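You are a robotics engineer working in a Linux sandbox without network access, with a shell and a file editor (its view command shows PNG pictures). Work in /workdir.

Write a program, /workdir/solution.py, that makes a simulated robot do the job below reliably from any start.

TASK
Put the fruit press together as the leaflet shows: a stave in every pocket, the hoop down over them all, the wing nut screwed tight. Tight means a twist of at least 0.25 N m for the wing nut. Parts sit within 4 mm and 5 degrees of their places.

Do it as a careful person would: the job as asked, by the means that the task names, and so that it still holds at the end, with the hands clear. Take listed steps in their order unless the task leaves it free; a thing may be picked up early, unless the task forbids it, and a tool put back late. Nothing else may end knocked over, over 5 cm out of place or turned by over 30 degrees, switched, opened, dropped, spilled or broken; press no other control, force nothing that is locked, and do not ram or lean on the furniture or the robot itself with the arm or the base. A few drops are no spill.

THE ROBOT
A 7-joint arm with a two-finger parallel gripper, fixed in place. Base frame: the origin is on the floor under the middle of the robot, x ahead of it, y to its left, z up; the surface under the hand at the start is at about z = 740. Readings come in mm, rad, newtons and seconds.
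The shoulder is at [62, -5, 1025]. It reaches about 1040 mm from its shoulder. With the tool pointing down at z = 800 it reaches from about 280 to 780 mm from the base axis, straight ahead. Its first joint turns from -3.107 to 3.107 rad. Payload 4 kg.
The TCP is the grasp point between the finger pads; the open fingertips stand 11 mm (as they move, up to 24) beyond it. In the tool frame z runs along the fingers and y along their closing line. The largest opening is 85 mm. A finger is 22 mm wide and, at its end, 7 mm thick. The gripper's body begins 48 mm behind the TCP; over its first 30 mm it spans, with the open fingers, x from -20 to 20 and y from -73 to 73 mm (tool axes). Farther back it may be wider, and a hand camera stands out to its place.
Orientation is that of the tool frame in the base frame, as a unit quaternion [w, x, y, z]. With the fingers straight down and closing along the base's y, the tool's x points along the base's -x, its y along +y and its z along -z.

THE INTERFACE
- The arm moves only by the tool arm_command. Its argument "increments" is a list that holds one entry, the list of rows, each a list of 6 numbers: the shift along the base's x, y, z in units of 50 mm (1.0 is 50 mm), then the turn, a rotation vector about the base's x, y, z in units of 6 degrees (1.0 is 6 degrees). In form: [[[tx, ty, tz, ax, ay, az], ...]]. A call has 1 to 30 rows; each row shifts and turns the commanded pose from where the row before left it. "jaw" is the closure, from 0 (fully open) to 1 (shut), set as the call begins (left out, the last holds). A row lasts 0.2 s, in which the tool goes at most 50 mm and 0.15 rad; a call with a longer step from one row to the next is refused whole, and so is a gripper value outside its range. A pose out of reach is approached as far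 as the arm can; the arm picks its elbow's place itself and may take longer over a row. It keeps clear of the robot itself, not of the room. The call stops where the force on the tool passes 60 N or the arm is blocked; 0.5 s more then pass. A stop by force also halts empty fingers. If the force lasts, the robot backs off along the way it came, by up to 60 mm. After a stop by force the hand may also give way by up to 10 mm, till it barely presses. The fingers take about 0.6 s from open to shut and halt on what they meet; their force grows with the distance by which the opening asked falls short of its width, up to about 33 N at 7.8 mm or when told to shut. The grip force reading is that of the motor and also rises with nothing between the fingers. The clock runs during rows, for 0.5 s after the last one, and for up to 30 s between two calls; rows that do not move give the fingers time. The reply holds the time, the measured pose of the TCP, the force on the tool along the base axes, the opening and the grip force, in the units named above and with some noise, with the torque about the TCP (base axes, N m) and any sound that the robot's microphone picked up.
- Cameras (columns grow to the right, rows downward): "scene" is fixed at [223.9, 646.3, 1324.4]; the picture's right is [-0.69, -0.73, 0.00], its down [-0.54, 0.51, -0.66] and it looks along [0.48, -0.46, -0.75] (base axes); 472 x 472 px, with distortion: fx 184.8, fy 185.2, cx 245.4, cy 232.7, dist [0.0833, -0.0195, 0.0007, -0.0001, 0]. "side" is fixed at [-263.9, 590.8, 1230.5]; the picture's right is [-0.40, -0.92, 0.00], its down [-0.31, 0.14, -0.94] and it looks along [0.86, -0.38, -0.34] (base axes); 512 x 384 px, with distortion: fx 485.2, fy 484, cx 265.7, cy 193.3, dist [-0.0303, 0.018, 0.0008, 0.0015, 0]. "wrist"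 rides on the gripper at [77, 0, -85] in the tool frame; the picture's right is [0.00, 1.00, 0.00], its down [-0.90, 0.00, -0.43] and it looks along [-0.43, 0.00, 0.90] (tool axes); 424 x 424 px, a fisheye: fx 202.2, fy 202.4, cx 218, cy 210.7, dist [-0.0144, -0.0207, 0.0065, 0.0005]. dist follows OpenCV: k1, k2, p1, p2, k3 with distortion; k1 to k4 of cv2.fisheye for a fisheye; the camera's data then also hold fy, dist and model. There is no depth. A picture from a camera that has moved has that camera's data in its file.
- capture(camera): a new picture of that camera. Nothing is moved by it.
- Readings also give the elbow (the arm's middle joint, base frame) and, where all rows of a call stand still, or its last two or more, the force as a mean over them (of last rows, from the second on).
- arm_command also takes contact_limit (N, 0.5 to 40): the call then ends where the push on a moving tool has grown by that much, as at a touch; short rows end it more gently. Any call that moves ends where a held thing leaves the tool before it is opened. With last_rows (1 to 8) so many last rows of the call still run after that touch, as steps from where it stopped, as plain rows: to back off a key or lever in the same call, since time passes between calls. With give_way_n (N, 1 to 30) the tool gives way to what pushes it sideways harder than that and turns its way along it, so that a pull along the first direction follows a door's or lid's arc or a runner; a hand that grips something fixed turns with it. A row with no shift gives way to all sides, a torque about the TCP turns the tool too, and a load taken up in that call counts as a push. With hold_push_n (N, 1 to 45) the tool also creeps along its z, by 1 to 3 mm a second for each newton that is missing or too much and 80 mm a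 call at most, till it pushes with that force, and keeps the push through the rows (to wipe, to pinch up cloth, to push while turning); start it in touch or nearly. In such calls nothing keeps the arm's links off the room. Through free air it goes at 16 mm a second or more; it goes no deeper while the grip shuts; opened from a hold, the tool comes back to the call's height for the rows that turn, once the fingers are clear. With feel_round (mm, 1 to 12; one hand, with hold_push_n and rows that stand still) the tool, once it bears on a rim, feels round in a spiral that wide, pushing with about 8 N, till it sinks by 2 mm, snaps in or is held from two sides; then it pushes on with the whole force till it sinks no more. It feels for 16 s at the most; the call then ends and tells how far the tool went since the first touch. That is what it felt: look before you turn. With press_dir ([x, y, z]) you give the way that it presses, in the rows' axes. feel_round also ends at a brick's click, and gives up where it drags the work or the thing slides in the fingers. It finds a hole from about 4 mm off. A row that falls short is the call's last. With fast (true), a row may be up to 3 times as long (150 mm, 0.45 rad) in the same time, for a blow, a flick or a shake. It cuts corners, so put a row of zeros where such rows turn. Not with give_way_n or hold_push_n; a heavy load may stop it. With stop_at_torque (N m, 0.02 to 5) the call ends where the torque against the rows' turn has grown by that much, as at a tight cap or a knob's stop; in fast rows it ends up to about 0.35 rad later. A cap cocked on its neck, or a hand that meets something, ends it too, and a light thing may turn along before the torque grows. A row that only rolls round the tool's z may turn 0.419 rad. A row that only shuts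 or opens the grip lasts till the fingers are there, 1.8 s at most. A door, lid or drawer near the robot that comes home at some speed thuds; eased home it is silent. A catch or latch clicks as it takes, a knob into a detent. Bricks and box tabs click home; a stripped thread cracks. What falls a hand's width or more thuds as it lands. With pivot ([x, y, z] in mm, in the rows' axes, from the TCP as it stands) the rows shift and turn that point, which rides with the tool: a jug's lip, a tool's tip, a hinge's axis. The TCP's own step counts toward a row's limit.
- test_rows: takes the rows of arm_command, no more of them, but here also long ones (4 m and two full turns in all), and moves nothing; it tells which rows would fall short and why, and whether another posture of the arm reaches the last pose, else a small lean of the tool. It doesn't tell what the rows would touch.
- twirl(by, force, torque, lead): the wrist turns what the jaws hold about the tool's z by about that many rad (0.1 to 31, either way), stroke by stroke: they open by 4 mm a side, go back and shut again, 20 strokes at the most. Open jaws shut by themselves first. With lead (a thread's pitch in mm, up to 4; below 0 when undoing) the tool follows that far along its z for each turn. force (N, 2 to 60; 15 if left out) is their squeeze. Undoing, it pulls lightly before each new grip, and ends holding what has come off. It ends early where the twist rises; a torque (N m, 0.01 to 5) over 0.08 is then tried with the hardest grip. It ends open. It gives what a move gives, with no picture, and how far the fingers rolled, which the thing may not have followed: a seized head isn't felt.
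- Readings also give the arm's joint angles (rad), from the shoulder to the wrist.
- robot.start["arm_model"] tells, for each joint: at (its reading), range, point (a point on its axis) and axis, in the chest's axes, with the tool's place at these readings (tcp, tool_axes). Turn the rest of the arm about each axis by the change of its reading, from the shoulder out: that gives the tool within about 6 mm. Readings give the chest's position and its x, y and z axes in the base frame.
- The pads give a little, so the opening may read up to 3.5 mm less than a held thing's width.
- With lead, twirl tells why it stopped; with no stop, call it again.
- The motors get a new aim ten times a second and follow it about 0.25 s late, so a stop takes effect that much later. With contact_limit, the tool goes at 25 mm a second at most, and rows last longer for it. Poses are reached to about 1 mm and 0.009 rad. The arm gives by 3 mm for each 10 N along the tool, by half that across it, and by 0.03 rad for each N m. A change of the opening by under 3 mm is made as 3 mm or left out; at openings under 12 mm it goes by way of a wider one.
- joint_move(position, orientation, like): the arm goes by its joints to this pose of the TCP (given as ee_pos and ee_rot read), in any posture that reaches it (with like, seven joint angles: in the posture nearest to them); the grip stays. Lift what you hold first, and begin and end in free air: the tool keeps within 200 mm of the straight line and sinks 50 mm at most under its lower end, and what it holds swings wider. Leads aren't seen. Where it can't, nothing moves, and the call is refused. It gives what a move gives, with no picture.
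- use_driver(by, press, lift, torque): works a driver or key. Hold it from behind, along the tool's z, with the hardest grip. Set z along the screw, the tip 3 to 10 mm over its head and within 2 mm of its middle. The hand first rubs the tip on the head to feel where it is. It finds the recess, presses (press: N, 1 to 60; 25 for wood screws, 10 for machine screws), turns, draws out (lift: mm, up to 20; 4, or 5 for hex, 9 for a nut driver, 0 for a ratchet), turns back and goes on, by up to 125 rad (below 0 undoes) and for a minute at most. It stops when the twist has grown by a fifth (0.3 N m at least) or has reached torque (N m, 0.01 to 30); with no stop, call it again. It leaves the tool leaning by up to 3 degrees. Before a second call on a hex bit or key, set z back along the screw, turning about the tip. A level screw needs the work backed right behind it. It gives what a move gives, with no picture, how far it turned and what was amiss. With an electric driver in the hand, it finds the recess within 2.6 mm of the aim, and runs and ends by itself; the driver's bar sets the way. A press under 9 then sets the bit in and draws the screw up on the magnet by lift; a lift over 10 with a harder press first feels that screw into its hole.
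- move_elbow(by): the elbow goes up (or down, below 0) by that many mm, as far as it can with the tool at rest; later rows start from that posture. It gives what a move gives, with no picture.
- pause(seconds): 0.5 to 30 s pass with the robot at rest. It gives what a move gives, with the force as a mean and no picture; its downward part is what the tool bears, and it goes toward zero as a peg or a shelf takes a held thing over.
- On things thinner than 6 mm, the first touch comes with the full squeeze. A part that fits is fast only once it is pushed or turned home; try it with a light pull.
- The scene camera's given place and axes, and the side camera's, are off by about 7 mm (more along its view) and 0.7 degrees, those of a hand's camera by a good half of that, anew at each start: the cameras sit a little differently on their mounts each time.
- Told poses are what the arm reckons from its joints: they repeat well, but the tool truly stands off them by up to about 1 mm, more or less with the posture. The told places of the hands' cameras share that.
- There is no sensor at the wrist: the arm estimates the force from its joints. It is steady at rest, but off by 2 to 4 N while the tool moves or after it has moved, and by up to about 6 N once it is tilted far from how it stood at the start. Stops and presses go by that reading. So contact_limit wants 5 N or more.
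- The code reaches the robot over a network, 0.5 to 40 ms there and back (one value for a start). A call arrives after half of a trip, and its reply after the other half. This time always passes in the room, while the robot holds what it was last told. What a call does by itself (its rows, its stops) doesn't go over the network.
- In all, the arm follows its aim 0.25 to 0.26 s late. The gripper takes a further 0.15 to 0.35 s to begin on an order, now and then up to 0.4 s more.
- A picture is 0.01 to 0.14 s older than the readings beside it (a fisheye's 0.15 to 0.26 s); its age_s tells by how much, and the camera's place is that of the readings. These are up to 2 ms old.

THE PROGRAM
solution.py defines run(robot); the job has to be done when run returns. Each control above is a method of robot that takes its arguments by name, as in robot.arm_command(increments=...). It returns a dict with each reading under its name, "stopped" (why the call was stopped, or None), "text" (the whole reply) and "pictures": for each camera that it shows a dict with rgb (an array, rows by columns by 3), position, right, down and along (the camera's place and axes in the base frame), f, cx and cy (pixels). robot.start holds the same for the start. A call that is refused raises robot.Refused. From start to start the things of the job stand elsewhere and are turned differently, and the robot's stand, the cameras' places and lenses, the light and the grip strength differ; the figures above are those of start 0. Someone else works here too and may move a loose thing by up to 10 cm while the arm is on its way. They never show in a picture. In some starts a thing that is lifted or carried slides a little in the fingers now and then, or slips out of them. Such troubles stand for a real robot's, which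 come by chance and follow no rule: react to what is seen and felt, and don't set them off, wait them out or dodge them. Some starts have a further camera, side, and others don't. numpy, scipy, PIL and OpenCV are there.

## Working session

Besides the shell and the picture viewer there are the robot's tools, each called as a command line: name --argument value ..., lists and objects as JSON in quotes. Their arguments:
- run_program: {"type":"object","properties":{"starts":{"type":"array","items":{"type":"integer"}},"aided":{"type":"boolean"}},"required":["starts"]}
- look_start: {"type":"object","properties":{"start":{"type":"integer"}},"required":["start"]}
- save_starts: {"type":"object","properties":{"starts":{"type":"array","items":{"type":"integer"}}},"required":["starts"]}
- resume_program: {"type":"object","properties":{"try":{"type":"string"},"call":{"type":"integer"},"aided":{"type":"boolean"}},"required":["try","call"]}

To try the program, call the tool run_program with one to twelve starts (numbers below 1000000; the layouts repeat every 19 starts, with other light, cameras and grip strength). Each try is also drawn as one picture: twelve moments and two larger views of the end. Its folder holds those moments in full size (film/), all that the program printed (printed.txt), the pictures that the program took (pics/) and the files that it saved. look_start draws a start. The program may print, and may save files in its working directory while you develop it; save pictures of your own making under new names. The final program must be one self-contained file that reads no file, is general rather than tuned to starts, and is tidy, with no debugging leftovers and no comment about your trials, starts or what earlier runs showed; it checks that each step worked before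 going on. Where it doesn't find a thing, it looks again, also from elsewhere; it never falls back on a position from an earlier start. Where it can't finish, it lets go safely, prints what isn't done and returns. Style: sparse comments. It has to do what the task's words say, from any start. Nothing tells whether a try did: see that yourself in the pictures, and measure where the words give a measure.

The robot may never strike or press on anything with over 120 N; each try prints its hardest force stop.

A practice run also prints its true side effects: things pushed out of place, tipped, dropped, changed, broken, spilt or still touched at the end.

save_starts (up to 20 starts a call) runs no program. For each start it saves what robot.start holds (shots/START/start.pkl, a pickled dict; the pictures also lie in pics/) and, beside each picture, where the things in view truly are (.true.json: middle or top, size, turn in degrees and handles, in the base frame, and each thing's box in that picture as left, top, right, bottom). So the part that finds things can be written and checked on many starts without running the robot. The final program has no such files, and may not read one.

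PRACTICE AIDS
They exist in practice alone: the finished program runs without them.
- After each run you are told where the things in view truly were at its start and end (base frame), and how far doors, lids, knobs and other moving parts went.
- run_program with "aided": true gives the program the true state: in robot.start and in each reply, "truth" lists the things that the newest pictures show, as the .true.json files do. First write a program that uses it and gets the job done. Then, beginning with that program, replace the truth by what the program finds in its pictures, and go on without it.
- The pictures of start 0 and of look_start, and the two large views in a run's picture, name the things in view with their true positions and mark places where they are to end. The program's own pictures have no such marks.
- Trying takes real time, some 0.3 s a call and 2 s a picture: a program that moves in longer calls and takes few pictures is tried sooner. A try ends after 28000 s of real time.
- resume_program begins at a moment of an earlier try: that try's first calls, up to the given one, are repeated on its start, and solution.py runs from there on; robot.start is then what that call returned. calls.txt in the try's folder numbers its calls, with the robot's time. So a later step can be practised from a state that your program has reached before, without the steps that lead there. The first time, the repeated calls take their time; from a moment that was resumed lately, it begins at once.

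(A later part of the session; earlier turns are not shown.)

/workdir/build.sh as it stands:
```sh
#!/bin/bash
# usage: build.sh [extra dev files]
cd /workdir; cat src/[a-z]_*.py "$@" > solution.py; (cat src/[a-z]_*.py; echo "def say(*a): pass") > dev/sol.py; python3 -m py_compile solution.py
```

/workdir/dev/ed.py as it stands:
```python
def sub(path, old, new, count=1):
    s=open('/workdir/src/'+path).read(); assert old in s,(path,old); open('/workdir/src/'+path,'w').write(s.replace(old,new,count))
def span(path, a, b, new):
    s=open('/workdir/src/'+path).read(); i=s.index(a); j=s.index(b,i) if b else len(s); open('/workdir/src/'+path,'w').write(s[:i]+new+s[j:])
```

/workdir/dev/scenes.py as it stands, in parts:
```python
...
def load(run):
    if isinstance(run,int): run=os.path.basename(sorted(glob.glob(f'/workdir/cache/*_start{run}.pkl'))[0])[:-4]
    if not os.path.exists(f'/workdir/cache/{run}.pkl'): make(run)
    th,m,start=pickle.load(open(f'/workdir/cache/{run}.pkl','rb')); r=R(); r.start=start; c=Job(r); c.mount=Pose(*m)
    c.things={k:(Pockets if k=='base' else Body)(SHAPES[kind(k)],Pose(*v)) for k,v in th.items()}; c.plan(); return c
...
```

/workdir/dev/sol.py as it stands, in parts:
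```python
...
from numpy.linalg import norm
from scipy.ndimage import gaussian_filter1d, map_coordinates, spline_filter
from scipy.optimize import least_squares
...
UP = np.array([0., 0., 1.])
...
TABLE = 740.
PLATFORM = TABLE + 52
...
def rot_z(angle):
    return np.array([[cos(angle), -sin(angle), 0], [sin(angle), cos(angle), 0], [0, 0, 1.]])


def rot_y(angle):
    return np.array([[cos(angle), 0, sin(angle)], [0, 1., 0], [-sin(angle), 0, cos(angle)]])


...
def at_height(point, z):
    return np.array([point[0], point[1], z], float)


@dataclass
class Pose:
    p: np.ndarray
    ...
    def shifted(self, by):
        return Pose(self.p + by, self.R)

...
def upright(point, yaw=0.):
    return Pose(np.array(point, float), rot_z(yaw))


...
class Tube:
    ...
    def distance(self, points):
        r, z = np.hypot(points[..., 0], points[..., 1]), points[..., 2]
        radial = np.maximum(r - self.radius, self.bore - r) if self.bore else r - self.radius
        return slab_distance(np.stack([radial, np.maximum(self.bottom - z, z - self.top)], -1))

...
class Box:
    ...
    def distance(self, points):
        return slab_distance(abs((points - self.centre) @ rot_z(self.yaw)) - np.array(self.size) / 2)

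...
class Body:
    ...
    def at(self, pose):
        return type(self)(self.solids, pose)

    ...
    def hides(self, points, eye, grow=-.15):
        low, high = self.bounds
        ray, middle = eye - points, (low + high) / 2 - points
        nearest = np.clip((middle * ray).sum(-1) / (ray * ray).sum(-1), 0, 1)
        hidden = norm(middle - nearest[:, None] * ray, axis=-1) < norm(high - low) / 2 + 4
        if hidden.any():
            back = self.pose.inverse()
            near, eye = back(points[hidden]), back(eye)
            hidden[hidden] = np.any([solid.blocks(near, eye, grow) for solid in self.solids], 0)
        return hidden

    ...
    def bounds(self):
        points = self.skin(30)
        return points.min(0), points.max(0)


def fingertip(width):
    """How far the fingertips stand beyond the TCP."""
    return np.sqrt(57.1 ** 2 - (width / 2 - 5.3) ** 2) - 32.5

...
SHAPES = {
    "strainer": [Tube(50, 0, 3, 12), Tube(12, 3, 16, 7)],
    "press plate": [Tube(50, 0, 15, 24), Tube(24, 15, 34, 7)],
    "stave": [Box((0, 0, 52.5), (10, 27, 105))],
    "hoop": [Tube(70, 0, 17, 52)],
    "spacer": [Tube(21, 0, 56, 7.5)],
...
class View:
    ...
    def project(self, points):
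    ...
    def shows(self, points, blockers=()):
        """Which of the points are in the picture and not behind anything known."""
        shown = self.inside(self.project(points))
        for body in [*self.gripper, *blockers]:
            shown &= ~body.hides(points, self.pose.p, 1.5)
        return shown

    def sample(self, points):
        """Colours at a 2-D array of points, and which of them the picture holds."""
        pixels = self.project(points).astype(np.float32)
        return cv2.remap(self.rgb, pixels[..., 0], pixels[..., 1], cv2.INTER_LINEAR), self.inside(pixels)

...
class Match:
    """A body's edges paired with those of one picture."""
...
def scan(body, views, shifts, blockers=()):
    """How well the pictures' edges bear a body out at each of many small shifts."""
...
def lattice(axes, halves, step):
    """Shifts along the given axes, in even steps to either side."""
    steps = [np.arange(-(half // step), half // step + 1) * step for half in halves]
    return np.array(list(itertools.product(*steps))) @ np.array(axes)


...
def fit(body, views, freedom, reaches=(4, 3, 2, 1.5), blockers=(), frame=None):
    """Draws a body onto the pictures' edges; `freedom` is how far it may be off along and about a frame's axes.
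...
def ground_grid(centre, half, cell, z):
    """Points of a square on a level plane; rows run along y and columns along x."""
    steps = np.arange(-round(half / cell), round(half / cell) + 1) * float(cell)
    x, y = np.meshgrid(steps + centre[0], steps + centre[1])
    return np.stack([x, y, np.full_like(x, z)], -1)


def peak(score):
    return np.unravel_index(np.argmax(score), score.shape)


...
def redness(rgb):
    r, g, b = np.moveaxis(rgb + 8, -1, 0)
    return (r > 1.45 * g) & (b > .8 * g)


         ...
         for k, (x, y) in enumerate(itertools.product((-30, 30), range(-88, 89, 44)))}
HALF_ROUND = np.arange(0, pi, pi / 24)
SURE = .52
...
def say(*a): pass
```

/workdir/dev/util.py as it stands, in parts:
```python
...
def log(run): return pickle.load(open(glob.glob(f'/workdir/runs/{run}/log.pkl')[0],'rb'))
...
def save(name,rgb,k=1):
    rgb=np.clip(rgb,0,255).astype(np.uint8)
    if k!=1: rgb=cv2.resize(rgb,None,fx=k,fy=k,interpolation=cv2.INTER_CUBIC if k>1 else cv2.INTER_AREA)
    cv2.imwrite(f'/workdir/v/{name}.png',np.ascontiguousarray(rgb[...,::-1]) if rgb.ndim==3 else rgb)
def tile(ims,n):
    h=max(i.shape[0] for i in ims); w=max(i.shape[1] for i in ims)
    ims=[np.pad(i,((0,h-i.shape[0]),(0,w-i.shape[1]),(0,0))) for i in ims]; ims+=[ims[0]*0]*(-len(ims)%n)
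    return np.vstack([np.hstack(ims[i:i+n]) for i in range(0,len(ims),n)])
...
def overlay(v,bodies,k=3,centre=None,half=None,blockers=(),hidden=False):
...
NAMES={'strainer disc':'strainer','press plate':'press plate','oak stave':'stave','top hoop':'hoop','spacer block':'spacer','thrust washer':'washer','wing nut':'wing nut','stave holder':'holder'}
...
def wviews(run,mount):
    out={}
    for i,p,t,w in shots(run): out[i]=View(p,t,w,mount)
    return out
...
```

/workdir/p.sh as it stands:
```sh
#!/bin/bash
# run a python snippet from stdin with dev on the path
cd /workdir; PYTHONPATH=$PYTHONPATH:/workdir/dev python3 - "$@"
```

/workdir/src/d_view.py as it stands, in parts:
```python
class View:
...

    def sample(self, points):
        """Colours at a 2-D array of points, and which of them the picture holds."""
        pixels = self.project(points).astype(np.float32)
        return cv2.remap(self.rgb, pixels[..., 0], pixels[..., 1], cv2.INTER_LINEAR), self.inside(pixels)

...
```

```bash
cd /workdir; cat > src/f_parts.py <<'E'
METAL = ("strainer", "hoop", "wing nut")
SLOTS = {f"stave in slot {k + 1}": upright([x, y, 8])
         for k, (x, y) in enumerate(itertools.product((-30, 30), range(-88, 89, 44)))}
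HALF_ROUND = np.arange(0, pi, pi / 24)
SURE = .52


def kind(name):
    return "stave" if name.startswith("stave") else name


def is_round(name, pose):
    return kind(name) not in ("stave", "wing nut", "holder") and pose.tilt < .05


def resting(name, R, spot=TABLE * UP):
    """A part in some attitude, with its lowest point on the table."""
    body = Body(SHAPES[name], Pose(np.zeros(3), R))
    return body.at(Pose(spot - body.bounds[0][2] * UP, R))


def restings(name):
    """The usual ways in which a part rests on the table."""
    lying = rot_y(pi / 2)
    others = {"spacer": [lying], "washer": [lying], "stave": [lying, lying @ rot_z(pi / 2)], "wing nut": [rot_y(pi)]}
    return [resting(name, R) for R in [np.eye(3), *others.get(name, [])]]


def ramp(value, low, high):
    return np.clip((value - low) / (high - low), 0, 1)


def table_colour(view, base):
    rgb, seen = view.sample(base.pose(ground_grid((40, 0), 460, 8, TABLE - PLATFORM)[:, 32:86]))
    rgb = rgb[seen & ~redness(rgb)]
    return np.median(rgb[rgb[:, 1] >= np.percentile(rgb[:, 1], 55)], 0) if len(rgb) else np.full(3, 220.)


def likeness(rgb, table, metal):
    """How much colours look like bare metal, or like wood or brass."""
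    r, g, b = np.moveaxis(np.log((rgb + 8) / (table + 8)), -1, 0)
    warm = ramp(r - b, .08, .2)
    return (r - g < .45) * ((1 - warm) * np.maximum(ramp(-g, .2, .45), ramp(b - r, .04, .1)) if metal else warm)


def material_map(views, points, metal, known):
    """The likeness at a 2-D array of points, by the pictures that show them."""
    total, count = 0, 0
    for view in views:
        rgb, seen = view.sample(points)
        seen[seen] = view.shows(points[seen], known)
        total, count = total + seen * likeness(rgb, table_colour(view, known[0]), metal), count + seen
    return total / (count + .2)


def summits(score, count, apart):
    found = []
    for _ in range(count):
        row, column = peak(score)
        found.append((score[row, column], (row, column)))
        score[max(row - apart, 0):row + apart + 1, max(column - apart, 0):column + apart + 1] = -1
    return found


def snap(name, body, views, known, half=9.):
    """Fits a part at its height and tilt, from a rough place; returns it and the share borne out."""
    shifts = lattice(np.eye(3)[:2], (half, half), 1.5)
    turns = [0] if is_round(name, body.pose) else np.arange(-2, 3) * half / 180
    tries = [body.at(body.pose.turned(angle * UP, body.middle)) for angle in turns]
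    which, where = peak(np.array([scan(guess, views, shifts, known) for guess in tries]))
    return fit(body.at(tries[which].pose.shifted(shifts[where])), views, (3, 3, 0, 0, 0, 6 * (len(turns) > 1)),
               (2.5, 1.5), known, upright(body.middle + shifts[where]))


def candidates(name, body, views, known, centre, half):
    """Where the colours suit a part's widest cross-section, as (how well, part)."""
    (low, high), middle = body.bounds, body.middle
    turns = [0] if is_round(name, body.pose) else np.r_[HALF_ROUND]
    local = ground_grid(middle, norm((high - low)[:2]) / 2 + 12, 3, 0)
    height = max(np.arange(low[2] + 1.5, high[2], 3),
                 key=lambda z: (body.distance(local + z * UP) < 0).sum() - abs(z - middle[2]))
    points = ground_grid(centre, half, 3, height)
    like, scores = material_map(views, points, name in METAL, known).astype(np.float32), []
    for angle in turns:
        away = body.at(body.pose.turned(angle * UP, middle)).distance(local + height * UP)
        inside, around = away < 0, (away > 4) & (away < 12)
        scores.append(cv2.filter2D(like, -1, inside / inside.sum() - .8 * around / around.sum()))
    for colour, cell in summits(np.max(scores, 0), 3, 8):
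        pose = body.pose.turned(turns[np.argmax([score[cell] for score in scores])] * UP, middle)
        yield colour, body.at(pose.shifted(at_height(points[cell] - middle, 0)))


def plausible(body, views, known):
    """Whether a part found somewhere is well in sight, and clear of the table and of what is known."""
    skin = body.skin()
    return (max(Match(view, body, 1, known).share for view in views) > .55 and skin[:, 2].min() > TABLE - 3
            and all(other.distance(skin).min() > -4 for other in known[1:]))


def pick_out(name, views, known, centre, half):
    """(part, share) for a part that rests on a square of the table, or (None, 0). `known` begins with the base."""
    best, worth = (None, 0.), .3
    for rest in restings(name):
        for colour, guess in candidates(name, rest, views, known, centre, half):
            if colour > worth:
                body, share = snap(name, guess, views, known)
                say('   cand', name, round(body.pose.tilt, 1), body.pose.p, round(colour, 2), round(share, 2))
                if share > SURE + .08 and share * colour > worth and plausible(body, views, known):
                    best, worth = (body, share), share * colour
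    return best


def strange_matter(views, cells, metal, known):
    """How much the pictures speak for, or against, a material that nothing known explains, at points in space."""
    total = 0
    for view in views:
        like = likeness(view.rgb, table_colour(view, known[0]), metal)
        covered, explained = np.zeros((2, *like.shape), np.uint8)
        for body in [*view.gripper, *known]:
            for solid in body.solids:
                outline = cv2.convexHull(view.project(body.pose(solid.skin(12))).round().astype(np.int32))
                inside = cv2.fillConvexPoly(0 * covered, outline, 1)
                covered |= inside
                if body in view.gripper or inside.any() and like[inside > 0].mean() > .45:
                    explained |= cv2.dilate(inside, np.ones((3, 3)))
        votes = np.where(explained, 0, np.where(covered, like, 2.5 * like - 1.5)).astype(np.float32)
        pixels = view.project(cells.reshape(-1, cells.shape[2], 3)).astype(np.float32)
        total = total + cv2.remap(votes, pixels[..., 0], pixels[..., 1], cv2.INTER_LINEAR) * view.inside(pixels)
    total = total.reshape(cells.shape[:3]) / len(views)
    for body in known[1:]:
        near = ((cells > body.bounds[0]) & (cells < body.bounds[1])).all(-1)
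        total[near] -= body.distance(cells[near]) < -1.5
    return total


def colour_guesses(body, views, known, centre, metal, rng):
    """Poses of any attitude in which a part fills the space that has its colour."""
    cell, corner = 3., at_height(centre, TABLE - 3) - [171, 171, 0]
    cells = corner + cell * np.moveaxis(np.indices((115, 115, 72)), 0, -1)
    matter = strange_matter(views, cells, metal, known)
    matter[..., 0] = -1
    points = rng.uniform(*body.bounds, (2000, 3))
    points = points[body.distance(points) < 0][:80] - body.middle
    odds = np.maximum(gaussian_filter(matter, 1), 0).ravel() ** 4 + 1e-12
    turns = Rotation.random(40000, rng)
    places = cells.reshape(-1, 3)[rng.choice(len(odds), len(turns), p=odds / odds.sum())]
    places -= turns.apply(points[rng.integers(len(points), size=len(turns))])
    score = np.full(len(turns), -9.)
    for width, keep in ((0, 4000), (6, 2000), (5, 1000), (4, 600), (3, 400), (2, 200)):
        for _ in range(8 if width else 1):
            moved = places + rng.normal(0, width, places.shape)
            turned = Rotation.from_rotvec(rng.normal(0, width / 30, places.shape)) * turns
            index = (points @ turned.as_matrix().transpose(0, 2, 1) + (moved - corner)[:, None]) / cell
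            now = map_coordinates(matter, index.T, order=0, mode="nearest").mean(0)
            better = (now > score)[:, None]
            places, score = np.where(better, moved, places), np.maximum(now, score)
            turns = Rotation.from_quat(np.where(better, turned.as_quat(), turns.as_quat()))
        order = np.argsort(-score)[:keep]
        places, turns, score = places[order], turns[order], score[order]
    say('   colour', score[[0, -1]], places[0])
    return [Pose(place - R @ body.middle, R) for place, R in zip(places, turns.as_matrix())]


def pick_out_tumbled(name, views, known, centre):
    """(part, share) for a part in any attitude and at any height near a spot, or (None, 0)."""
    body, rng = Body(SHAPES[name], upright([0, 0, 0])), np.random.default_rng(len(views))
    shifts = lattice(np.eye(3), (4, 4, 4), 2)

    def settled(pose):
        score = scan(body.at(pose), views, shifts, known)
        return -score.max(), rng.random(), pose.shifted(shifts[score.argmax()])

    ranked = sorted(map(settled, colour_guesses(body, views, known, centre, name in METAL, rng)))
    for width in (.25, .12):
        ranked = sorted(ranked + [settled(pose.turned(rng.normal(0, width, 3), pose(body.middle)))
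                                  for *_, pose in ranked[:10] for _ in range(8)])
    fits = [fit(body.at(pose), views, (3, 3, 3, 12, 12, 12), (3, 2, 1.5), known, upright(pose(body.middle)))
            for *_, pose in ranked[:8]]
    say('   tumbled', name, [(f.middle.round(), round(float(np.degrees(f.pose.tilt))), round(float(s), 2)) for f, s in fits[:4]])
    fits = [(seen, share) for seen, share in fits if share > SURE + .05 and plausible(seen, views, known)]
    return max(fits, key=lambda entry: entry[1], default=(None, 0.))


def racked_stave(slot, views, known):
    """The stave in a slot, where it may lean a little, or None."""
    body, pivot = Body(SHAPES["stave"], slot), slot([0, 0, 11])
    seen, share = fit(body, views, (1, 1, 0, 0, 0, 0), (2, 1.5), known)
    if share > SURE + .1:
        return seen
    leaning = [body.at(slot.turned(slot.R @ [x, y, 0], pivot))
               for x in np.linspace(-.1, .1, 5) for y in np.linspace(-.12, .12, 9)]
    guess = max(leaning, key=lambda guess: scan(guess, views, np.zeros((1, 3)), known)[0])
    seen, share = fit(guess, views, (.5, .5, 1, 2, 2, 2), (2, 1.5), known)
    say('   leaning', round(float(np.degrees(seen.pose.tilt)), 1), round(share, 2))
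    return seen if share > SURE + .05 else None


E
./p.sh <<'E'
from ed import *
sub('f_parts.py','np.r_[HALF_ROUND]','HALF_ROUND')
sub('a_basics.py','import gaussian_filter1d,','import gaussian_filter, gaussian_filter1d,')
sub('b_solids.py','''@dataclass
class Body:''','''@dataclass(eq=False)
class Body:''')
sub('b_solids.py','''        return points.min(0), points.max(0)
''','''        return points.min(0), points.max(0)

    @property
    def middle(self):
        return np.mean(self.bounds, 0)
''')
sub('b_solids.py','(low + high) / 2 - points','self.middle - points')
E
./build.sh; cat > dev/t5.py <<'E'
from util import *
import sol,time,sys
def true_pose_err(t,body):
    return body.middle-np.array(t['centre'])
def drops(run):
    L=log(run)
    for held,foot,n0,n1,th,m in pickle.load(open(f'/workdir/runs/{run}/drops.pkl','rb')):
        V=[v for k,v in wviews(run,Pose(*m)).items() if n0<k<=n1]
        things={k:(Pockets if k=='base' else Body)(SHAPES[kind(k)],Pose(*v)) for k,v in th.items()}
        tr=L[V[0].call if hasattr(V[0],'call') else n1][2].get('truth'); tr=tr['things'] if isinstance(tr,dict) else tr
        yield held,foot,V,things,tr
if __name__=='__main__':
    sol.say=print
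    for s in sys.argv[1:]:
        for held,foot,V,things,tr in drops(f'016_start{s}'):
            t0=time.time(); sol.say=lambda *a:None
            body,share=pick_out_tumbled(held,V,list(things.values()),foot)
            T=[t for t in tr if NAMES.get(t['name'])==held]
            ref=body.middle if body else foot
            t=min(T,key=lambda t:norm(ref-t['centre'])) if T else None
            print(s,held,foot.round(),'->',body and (body.middle.round(1),round(np.degrees(body.pose.tilt))),round(share,2),'true',t and (t['centre'],t['tilt']),round(time.time()-t0),flush=True)
E
(PYTHONPATH=dev OMP_NUM_THREADS=1 python3 dev/t5.py 16 17 18 20 > v/o1.txt 2>&1 &  PYTHONPATH=dev OMP_NUM_THREADS=1 python3 dev/t5.py 21 24 27 29 > v/o2.txt 2>&1; wait); cat v/o1.txt v/o2.txt | cut -c1-200
```

```text
Traceback (most recent call last):
  File "/workdir/dev/t5.py", line 1, in <module>
    from util import *
  File "/workdir/dev/util.py", line 1, in <module>
    from sol import *
  File "/workdir/dev/sol.py", line 6, in <module>
    import cv2
ModuleNotFoundError: No module named 'cv2'
Traceback (most recent call last):
  File "/workdir/dev/t5.py", line 1, in <module>
    from util import *
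  File "/workdir/dev/util.py", line 1, in <module>
    from sol import *
  File "/workdir/dev/sol.py", line 6, in <module>
    import cv2
ModuleNotFoundError: No module named 'cv2'
```

```bash
cd /workdir; cat > par.sh <<'E'
#!/bin/bash
# usage: par.sh script "args a" "args b"
cd /workdir; export PYTHONPATH=$PYTHONPATH:/workdir/dev OMP_NUM_THREADS=1 OPENBLAS_NUM_THREADS=1
python3 dev/$1 $2 > v/o1.txt 2>&1 & python3 dev/$1 $3 > v/o2.txt 2>&1; wait; cat v/o1.txt v/o2.txt | cut -c1-${4:-200}
E
chmod +x par.sh; ./par.sh t5.py "16 17 18 20" "21 24 27 29"
```

```text
16 stave [327. 479. 772.] -> None 0.0 true ([327.0, 479.0, 800.0], 0) 6
16 stave [355. 445. 789.] -> None 0.0 true ([355.0, 445.0, 800.0], 0) 5
16 stave [336. 373. 790.] -> None 0.0 true ([337.0, 372.0, 800.0], 0) 4
17 strainer [635. 256. 964.] -> (array([660.5, 176.9, 746.9]), 1) 0.83 true ([661.0, 177.0, 748.0], 0) 8
17 stave [433. 511. 827.] -> None 0.0 true ([389.0, 519.0, 800.0], 0) 5
17 stave [523. 349. 841.] -> (array([492.5, 325.4, 744.1]), 90) 0.87 true ([492.0, 325.0, 745.0], 90) 6
18 strainer [495.  34. 985.] -> None 0.0 true ([382.0, 10.0, 748.0], 180) 8
18 stave [571. 312. 824.] -> (array([770.1, 203.1, 830.9]), 113) 0.61 true ([611.0, 233.0, 800.0], 0) 6
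20 stave [517. 517. 787.] -> None 0.0 true ([517.0, 517.0, 800.0], 0) 6
20 stave [530. 475. 820.] -> None 0.0 true ([531.0, 475.0, 800.0], 0) 6
20 stave [609. 189. 840.] -> (array([835.2, 280. , 955.8]), 72) 0.65 true ([663.0, 292.0, 823.0], 0) 5
21 stave [486. 368. 845.] -> None 0.0 true ([486.0, 369.0, 823.0], 0) 6
21 stave [349. 395. 820.] -> (array([349.3, 395.1, 791.1]), 179) 0.75 true ([350.0, 395.0, 792.0], 0) 6
21 stave [438. 321. 839.] -> (array([348.7, 395.3, 790.8]), 180) 0.71 true ([350.0, 395.0, 792.0], 0) 6
21 wing nut [495. 311. 971.] -> None 0.0 true ([495.0, 311.0, 931.0], 0) 7
24 press plate [665.  -3. 979.] -> (array([660.9,   0. , 757.7]), 1) 0.83 true ([661.0, 1.0, 757.0], 0) 9
24 stave [381. 528. 843.] -> None 0.0 true ([381.0, 529.0, 800.0], 0) 4
24 stave [315. 561. 803.] -> (array([415.1, 765.6, 937.8]), 78) 0.72 true ([314.0, 561.0, 800.0], 0) 6
27 stave [619.  78. 809.] -> None 0.0 true ([620.0, 78.0, 823.0], 0) 5
27 stave [473. 181. 772.] -> (array([644.6, 292.4, 962.4]), 105) 0.61 true ([620.0, 78.0, 823.0], 0) 4
27 stave [449.  96. 781.] -> (array([628.6, 227. , 947.4]), 106) 0.66 true ([620.0, 78.0, 823.0], 0) 5
27 washer [452.   7. 881.] -> (array([449.6,   6.1, 745.8]), 177) 0.87 true ([451.0, 6.0, 745.0], 0) 5
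29 stave [560. 388. 825.] -> None 0.0 true ([560.0, 388.0, 823.0], 0) 5
29 stave [330. 504. 858.] -> (array([ 459.2,  702.7, 1006.6]), 169) 0.74 true ([327.0, 502.0, 801.0], 6) 5
29 stave [353. 465. 775.] -> None 0.0 true ([352.0, 465.0, 800.0], 0) 5
29 spacer [462. 308. 839.] -> (array([445.3, 274.6, 761.6]), 90) 0.8 true ([445.0, 274.0, 761.0], 90) 6
```

```bash
cd /workdir; ./p.sh <<'E'
from ed import *
span('f_parts.py','def table_colour','def likeness','''def work_area(base):
    """Points on the table top, from the leaflet to the front edge."""
    return base.pose(ground_grid((40, 0), 600, 8, TABLE - PLATFORM)[:, 49:103])


def table_colour(view, base):
    rgb, seen = view.sample(work_area(base)[17:-17])
    rgb = rgb[seen & ~redness(rgb)]
    return np.median(rgb[rgb[:, 1] >= np.percentile(rgb[:, 1], 55)], 0) if len(rgb) else np.full(3, 220.)


''')
sub('f_parts.py','''        covered, explained = np.zeros((2, *like.shape), np.uint8)
''','''        covered = explained = ~view.outline(work_area(known[0]))
''')
span('f_parts.py','                outline = cv2.convexHull','        votes =','''                inside = view.outline(body.pose(solid.skin(12)))
                covered = covered | inside
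                if body in view.gripper or inside.any() and like[inside].mean() > .45:
                    explained = explained | binary_dilation(inside)
''')
sub('d_view.py','''    def sample(self''','''    def outline(self, points):
        """The pixels within the convex hull of some points."""
        hull = cv2.convexHull(self.project(points.reshape(-1, 3)).round().astype(np.int32))
        return cv2.fillConvexPoly(np.zeros(self.rgb.shape[:2], np.uint8), hull, 1) > 0

    def sample(self''')
sub('a_basics.py','import gaussian_filter,','import binary_dilation, gaussian_filter,')
span('f_parts.py','def plausible','def pick_out(','''def plausible(body, views, known):
    """Whether a part is in sight from two sides, and touches the table or a known thing without sinking in."""
    skin = body.skin(3)
    gap = min(skin[:, 2].min() - TABLE, *(other.distance(skin).min() for other in known))
    return -4.5 < gap < 3.5 and sorted(Match(view, body, 1, known).share for view in views)[-2] > .4


''')
E
./build.sh; ./p.sh <<'E'
from t5 import *
sol.say=print
ims=[]
for s,k in ((18,0),(21,3),(20,2)):
    held,foot,V,things,tr=list(drops(f'016_start{s}'))[k]
    t=min([t for t in tr if NAMES.get(t['name'])==held],key=lambda t:norm(foot-t['centre']))
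    body,share=pick_out_tumbled(held,V,list(things.values()),foot); print(t['centre'],body and body.middle,share)
    ims+=[overlay(v,[body] if body else [],2,t['centre'],70) for v in V]
save('a',tile(ims,3))
E
```

```text
   colour [0.98 0.95] [379.64   5.82 759.12]
   tumbled strainer [(array([383.,  10., 750.]), 179, 0.68), (array([383.,  10., 750.]), 179, 0.68), (array([383.,  10., 750.]), 179, 0.68), (array([383.,  10., 750.]), 179, 0.69)]
[382.0, 10.0, 748.0] [382.78  10.08 749.63] 0.6872566716705347
   colour [0.41 0.35] [494.05 311.35 940.79]
   tumbled wing nut [(array([495., 311., 930.]), 1, 0.65), (array([495., 311., 930.]), 1, 0.64), (array([495., 311., 930.]), 1, 0.65), (array([495., 311., 930.]), 1, 0.65)]
[495.0, 311.0, 931.0] [494.9  310.62 930.01] 0.6457918568255597
   colour [0.22 0.14] [569.32 219.   843.16]
   tumbled stave [(array([565., 400., 911.]), 135, 0.68), (array([565., 400., 911.]), 135, 0.68), (array([565., 399., 911.]), 135, 0.67), (array([566., 408., 905.]), 121, 0.54)]
[603.0, 192.0, 834.0] None 0.0
```

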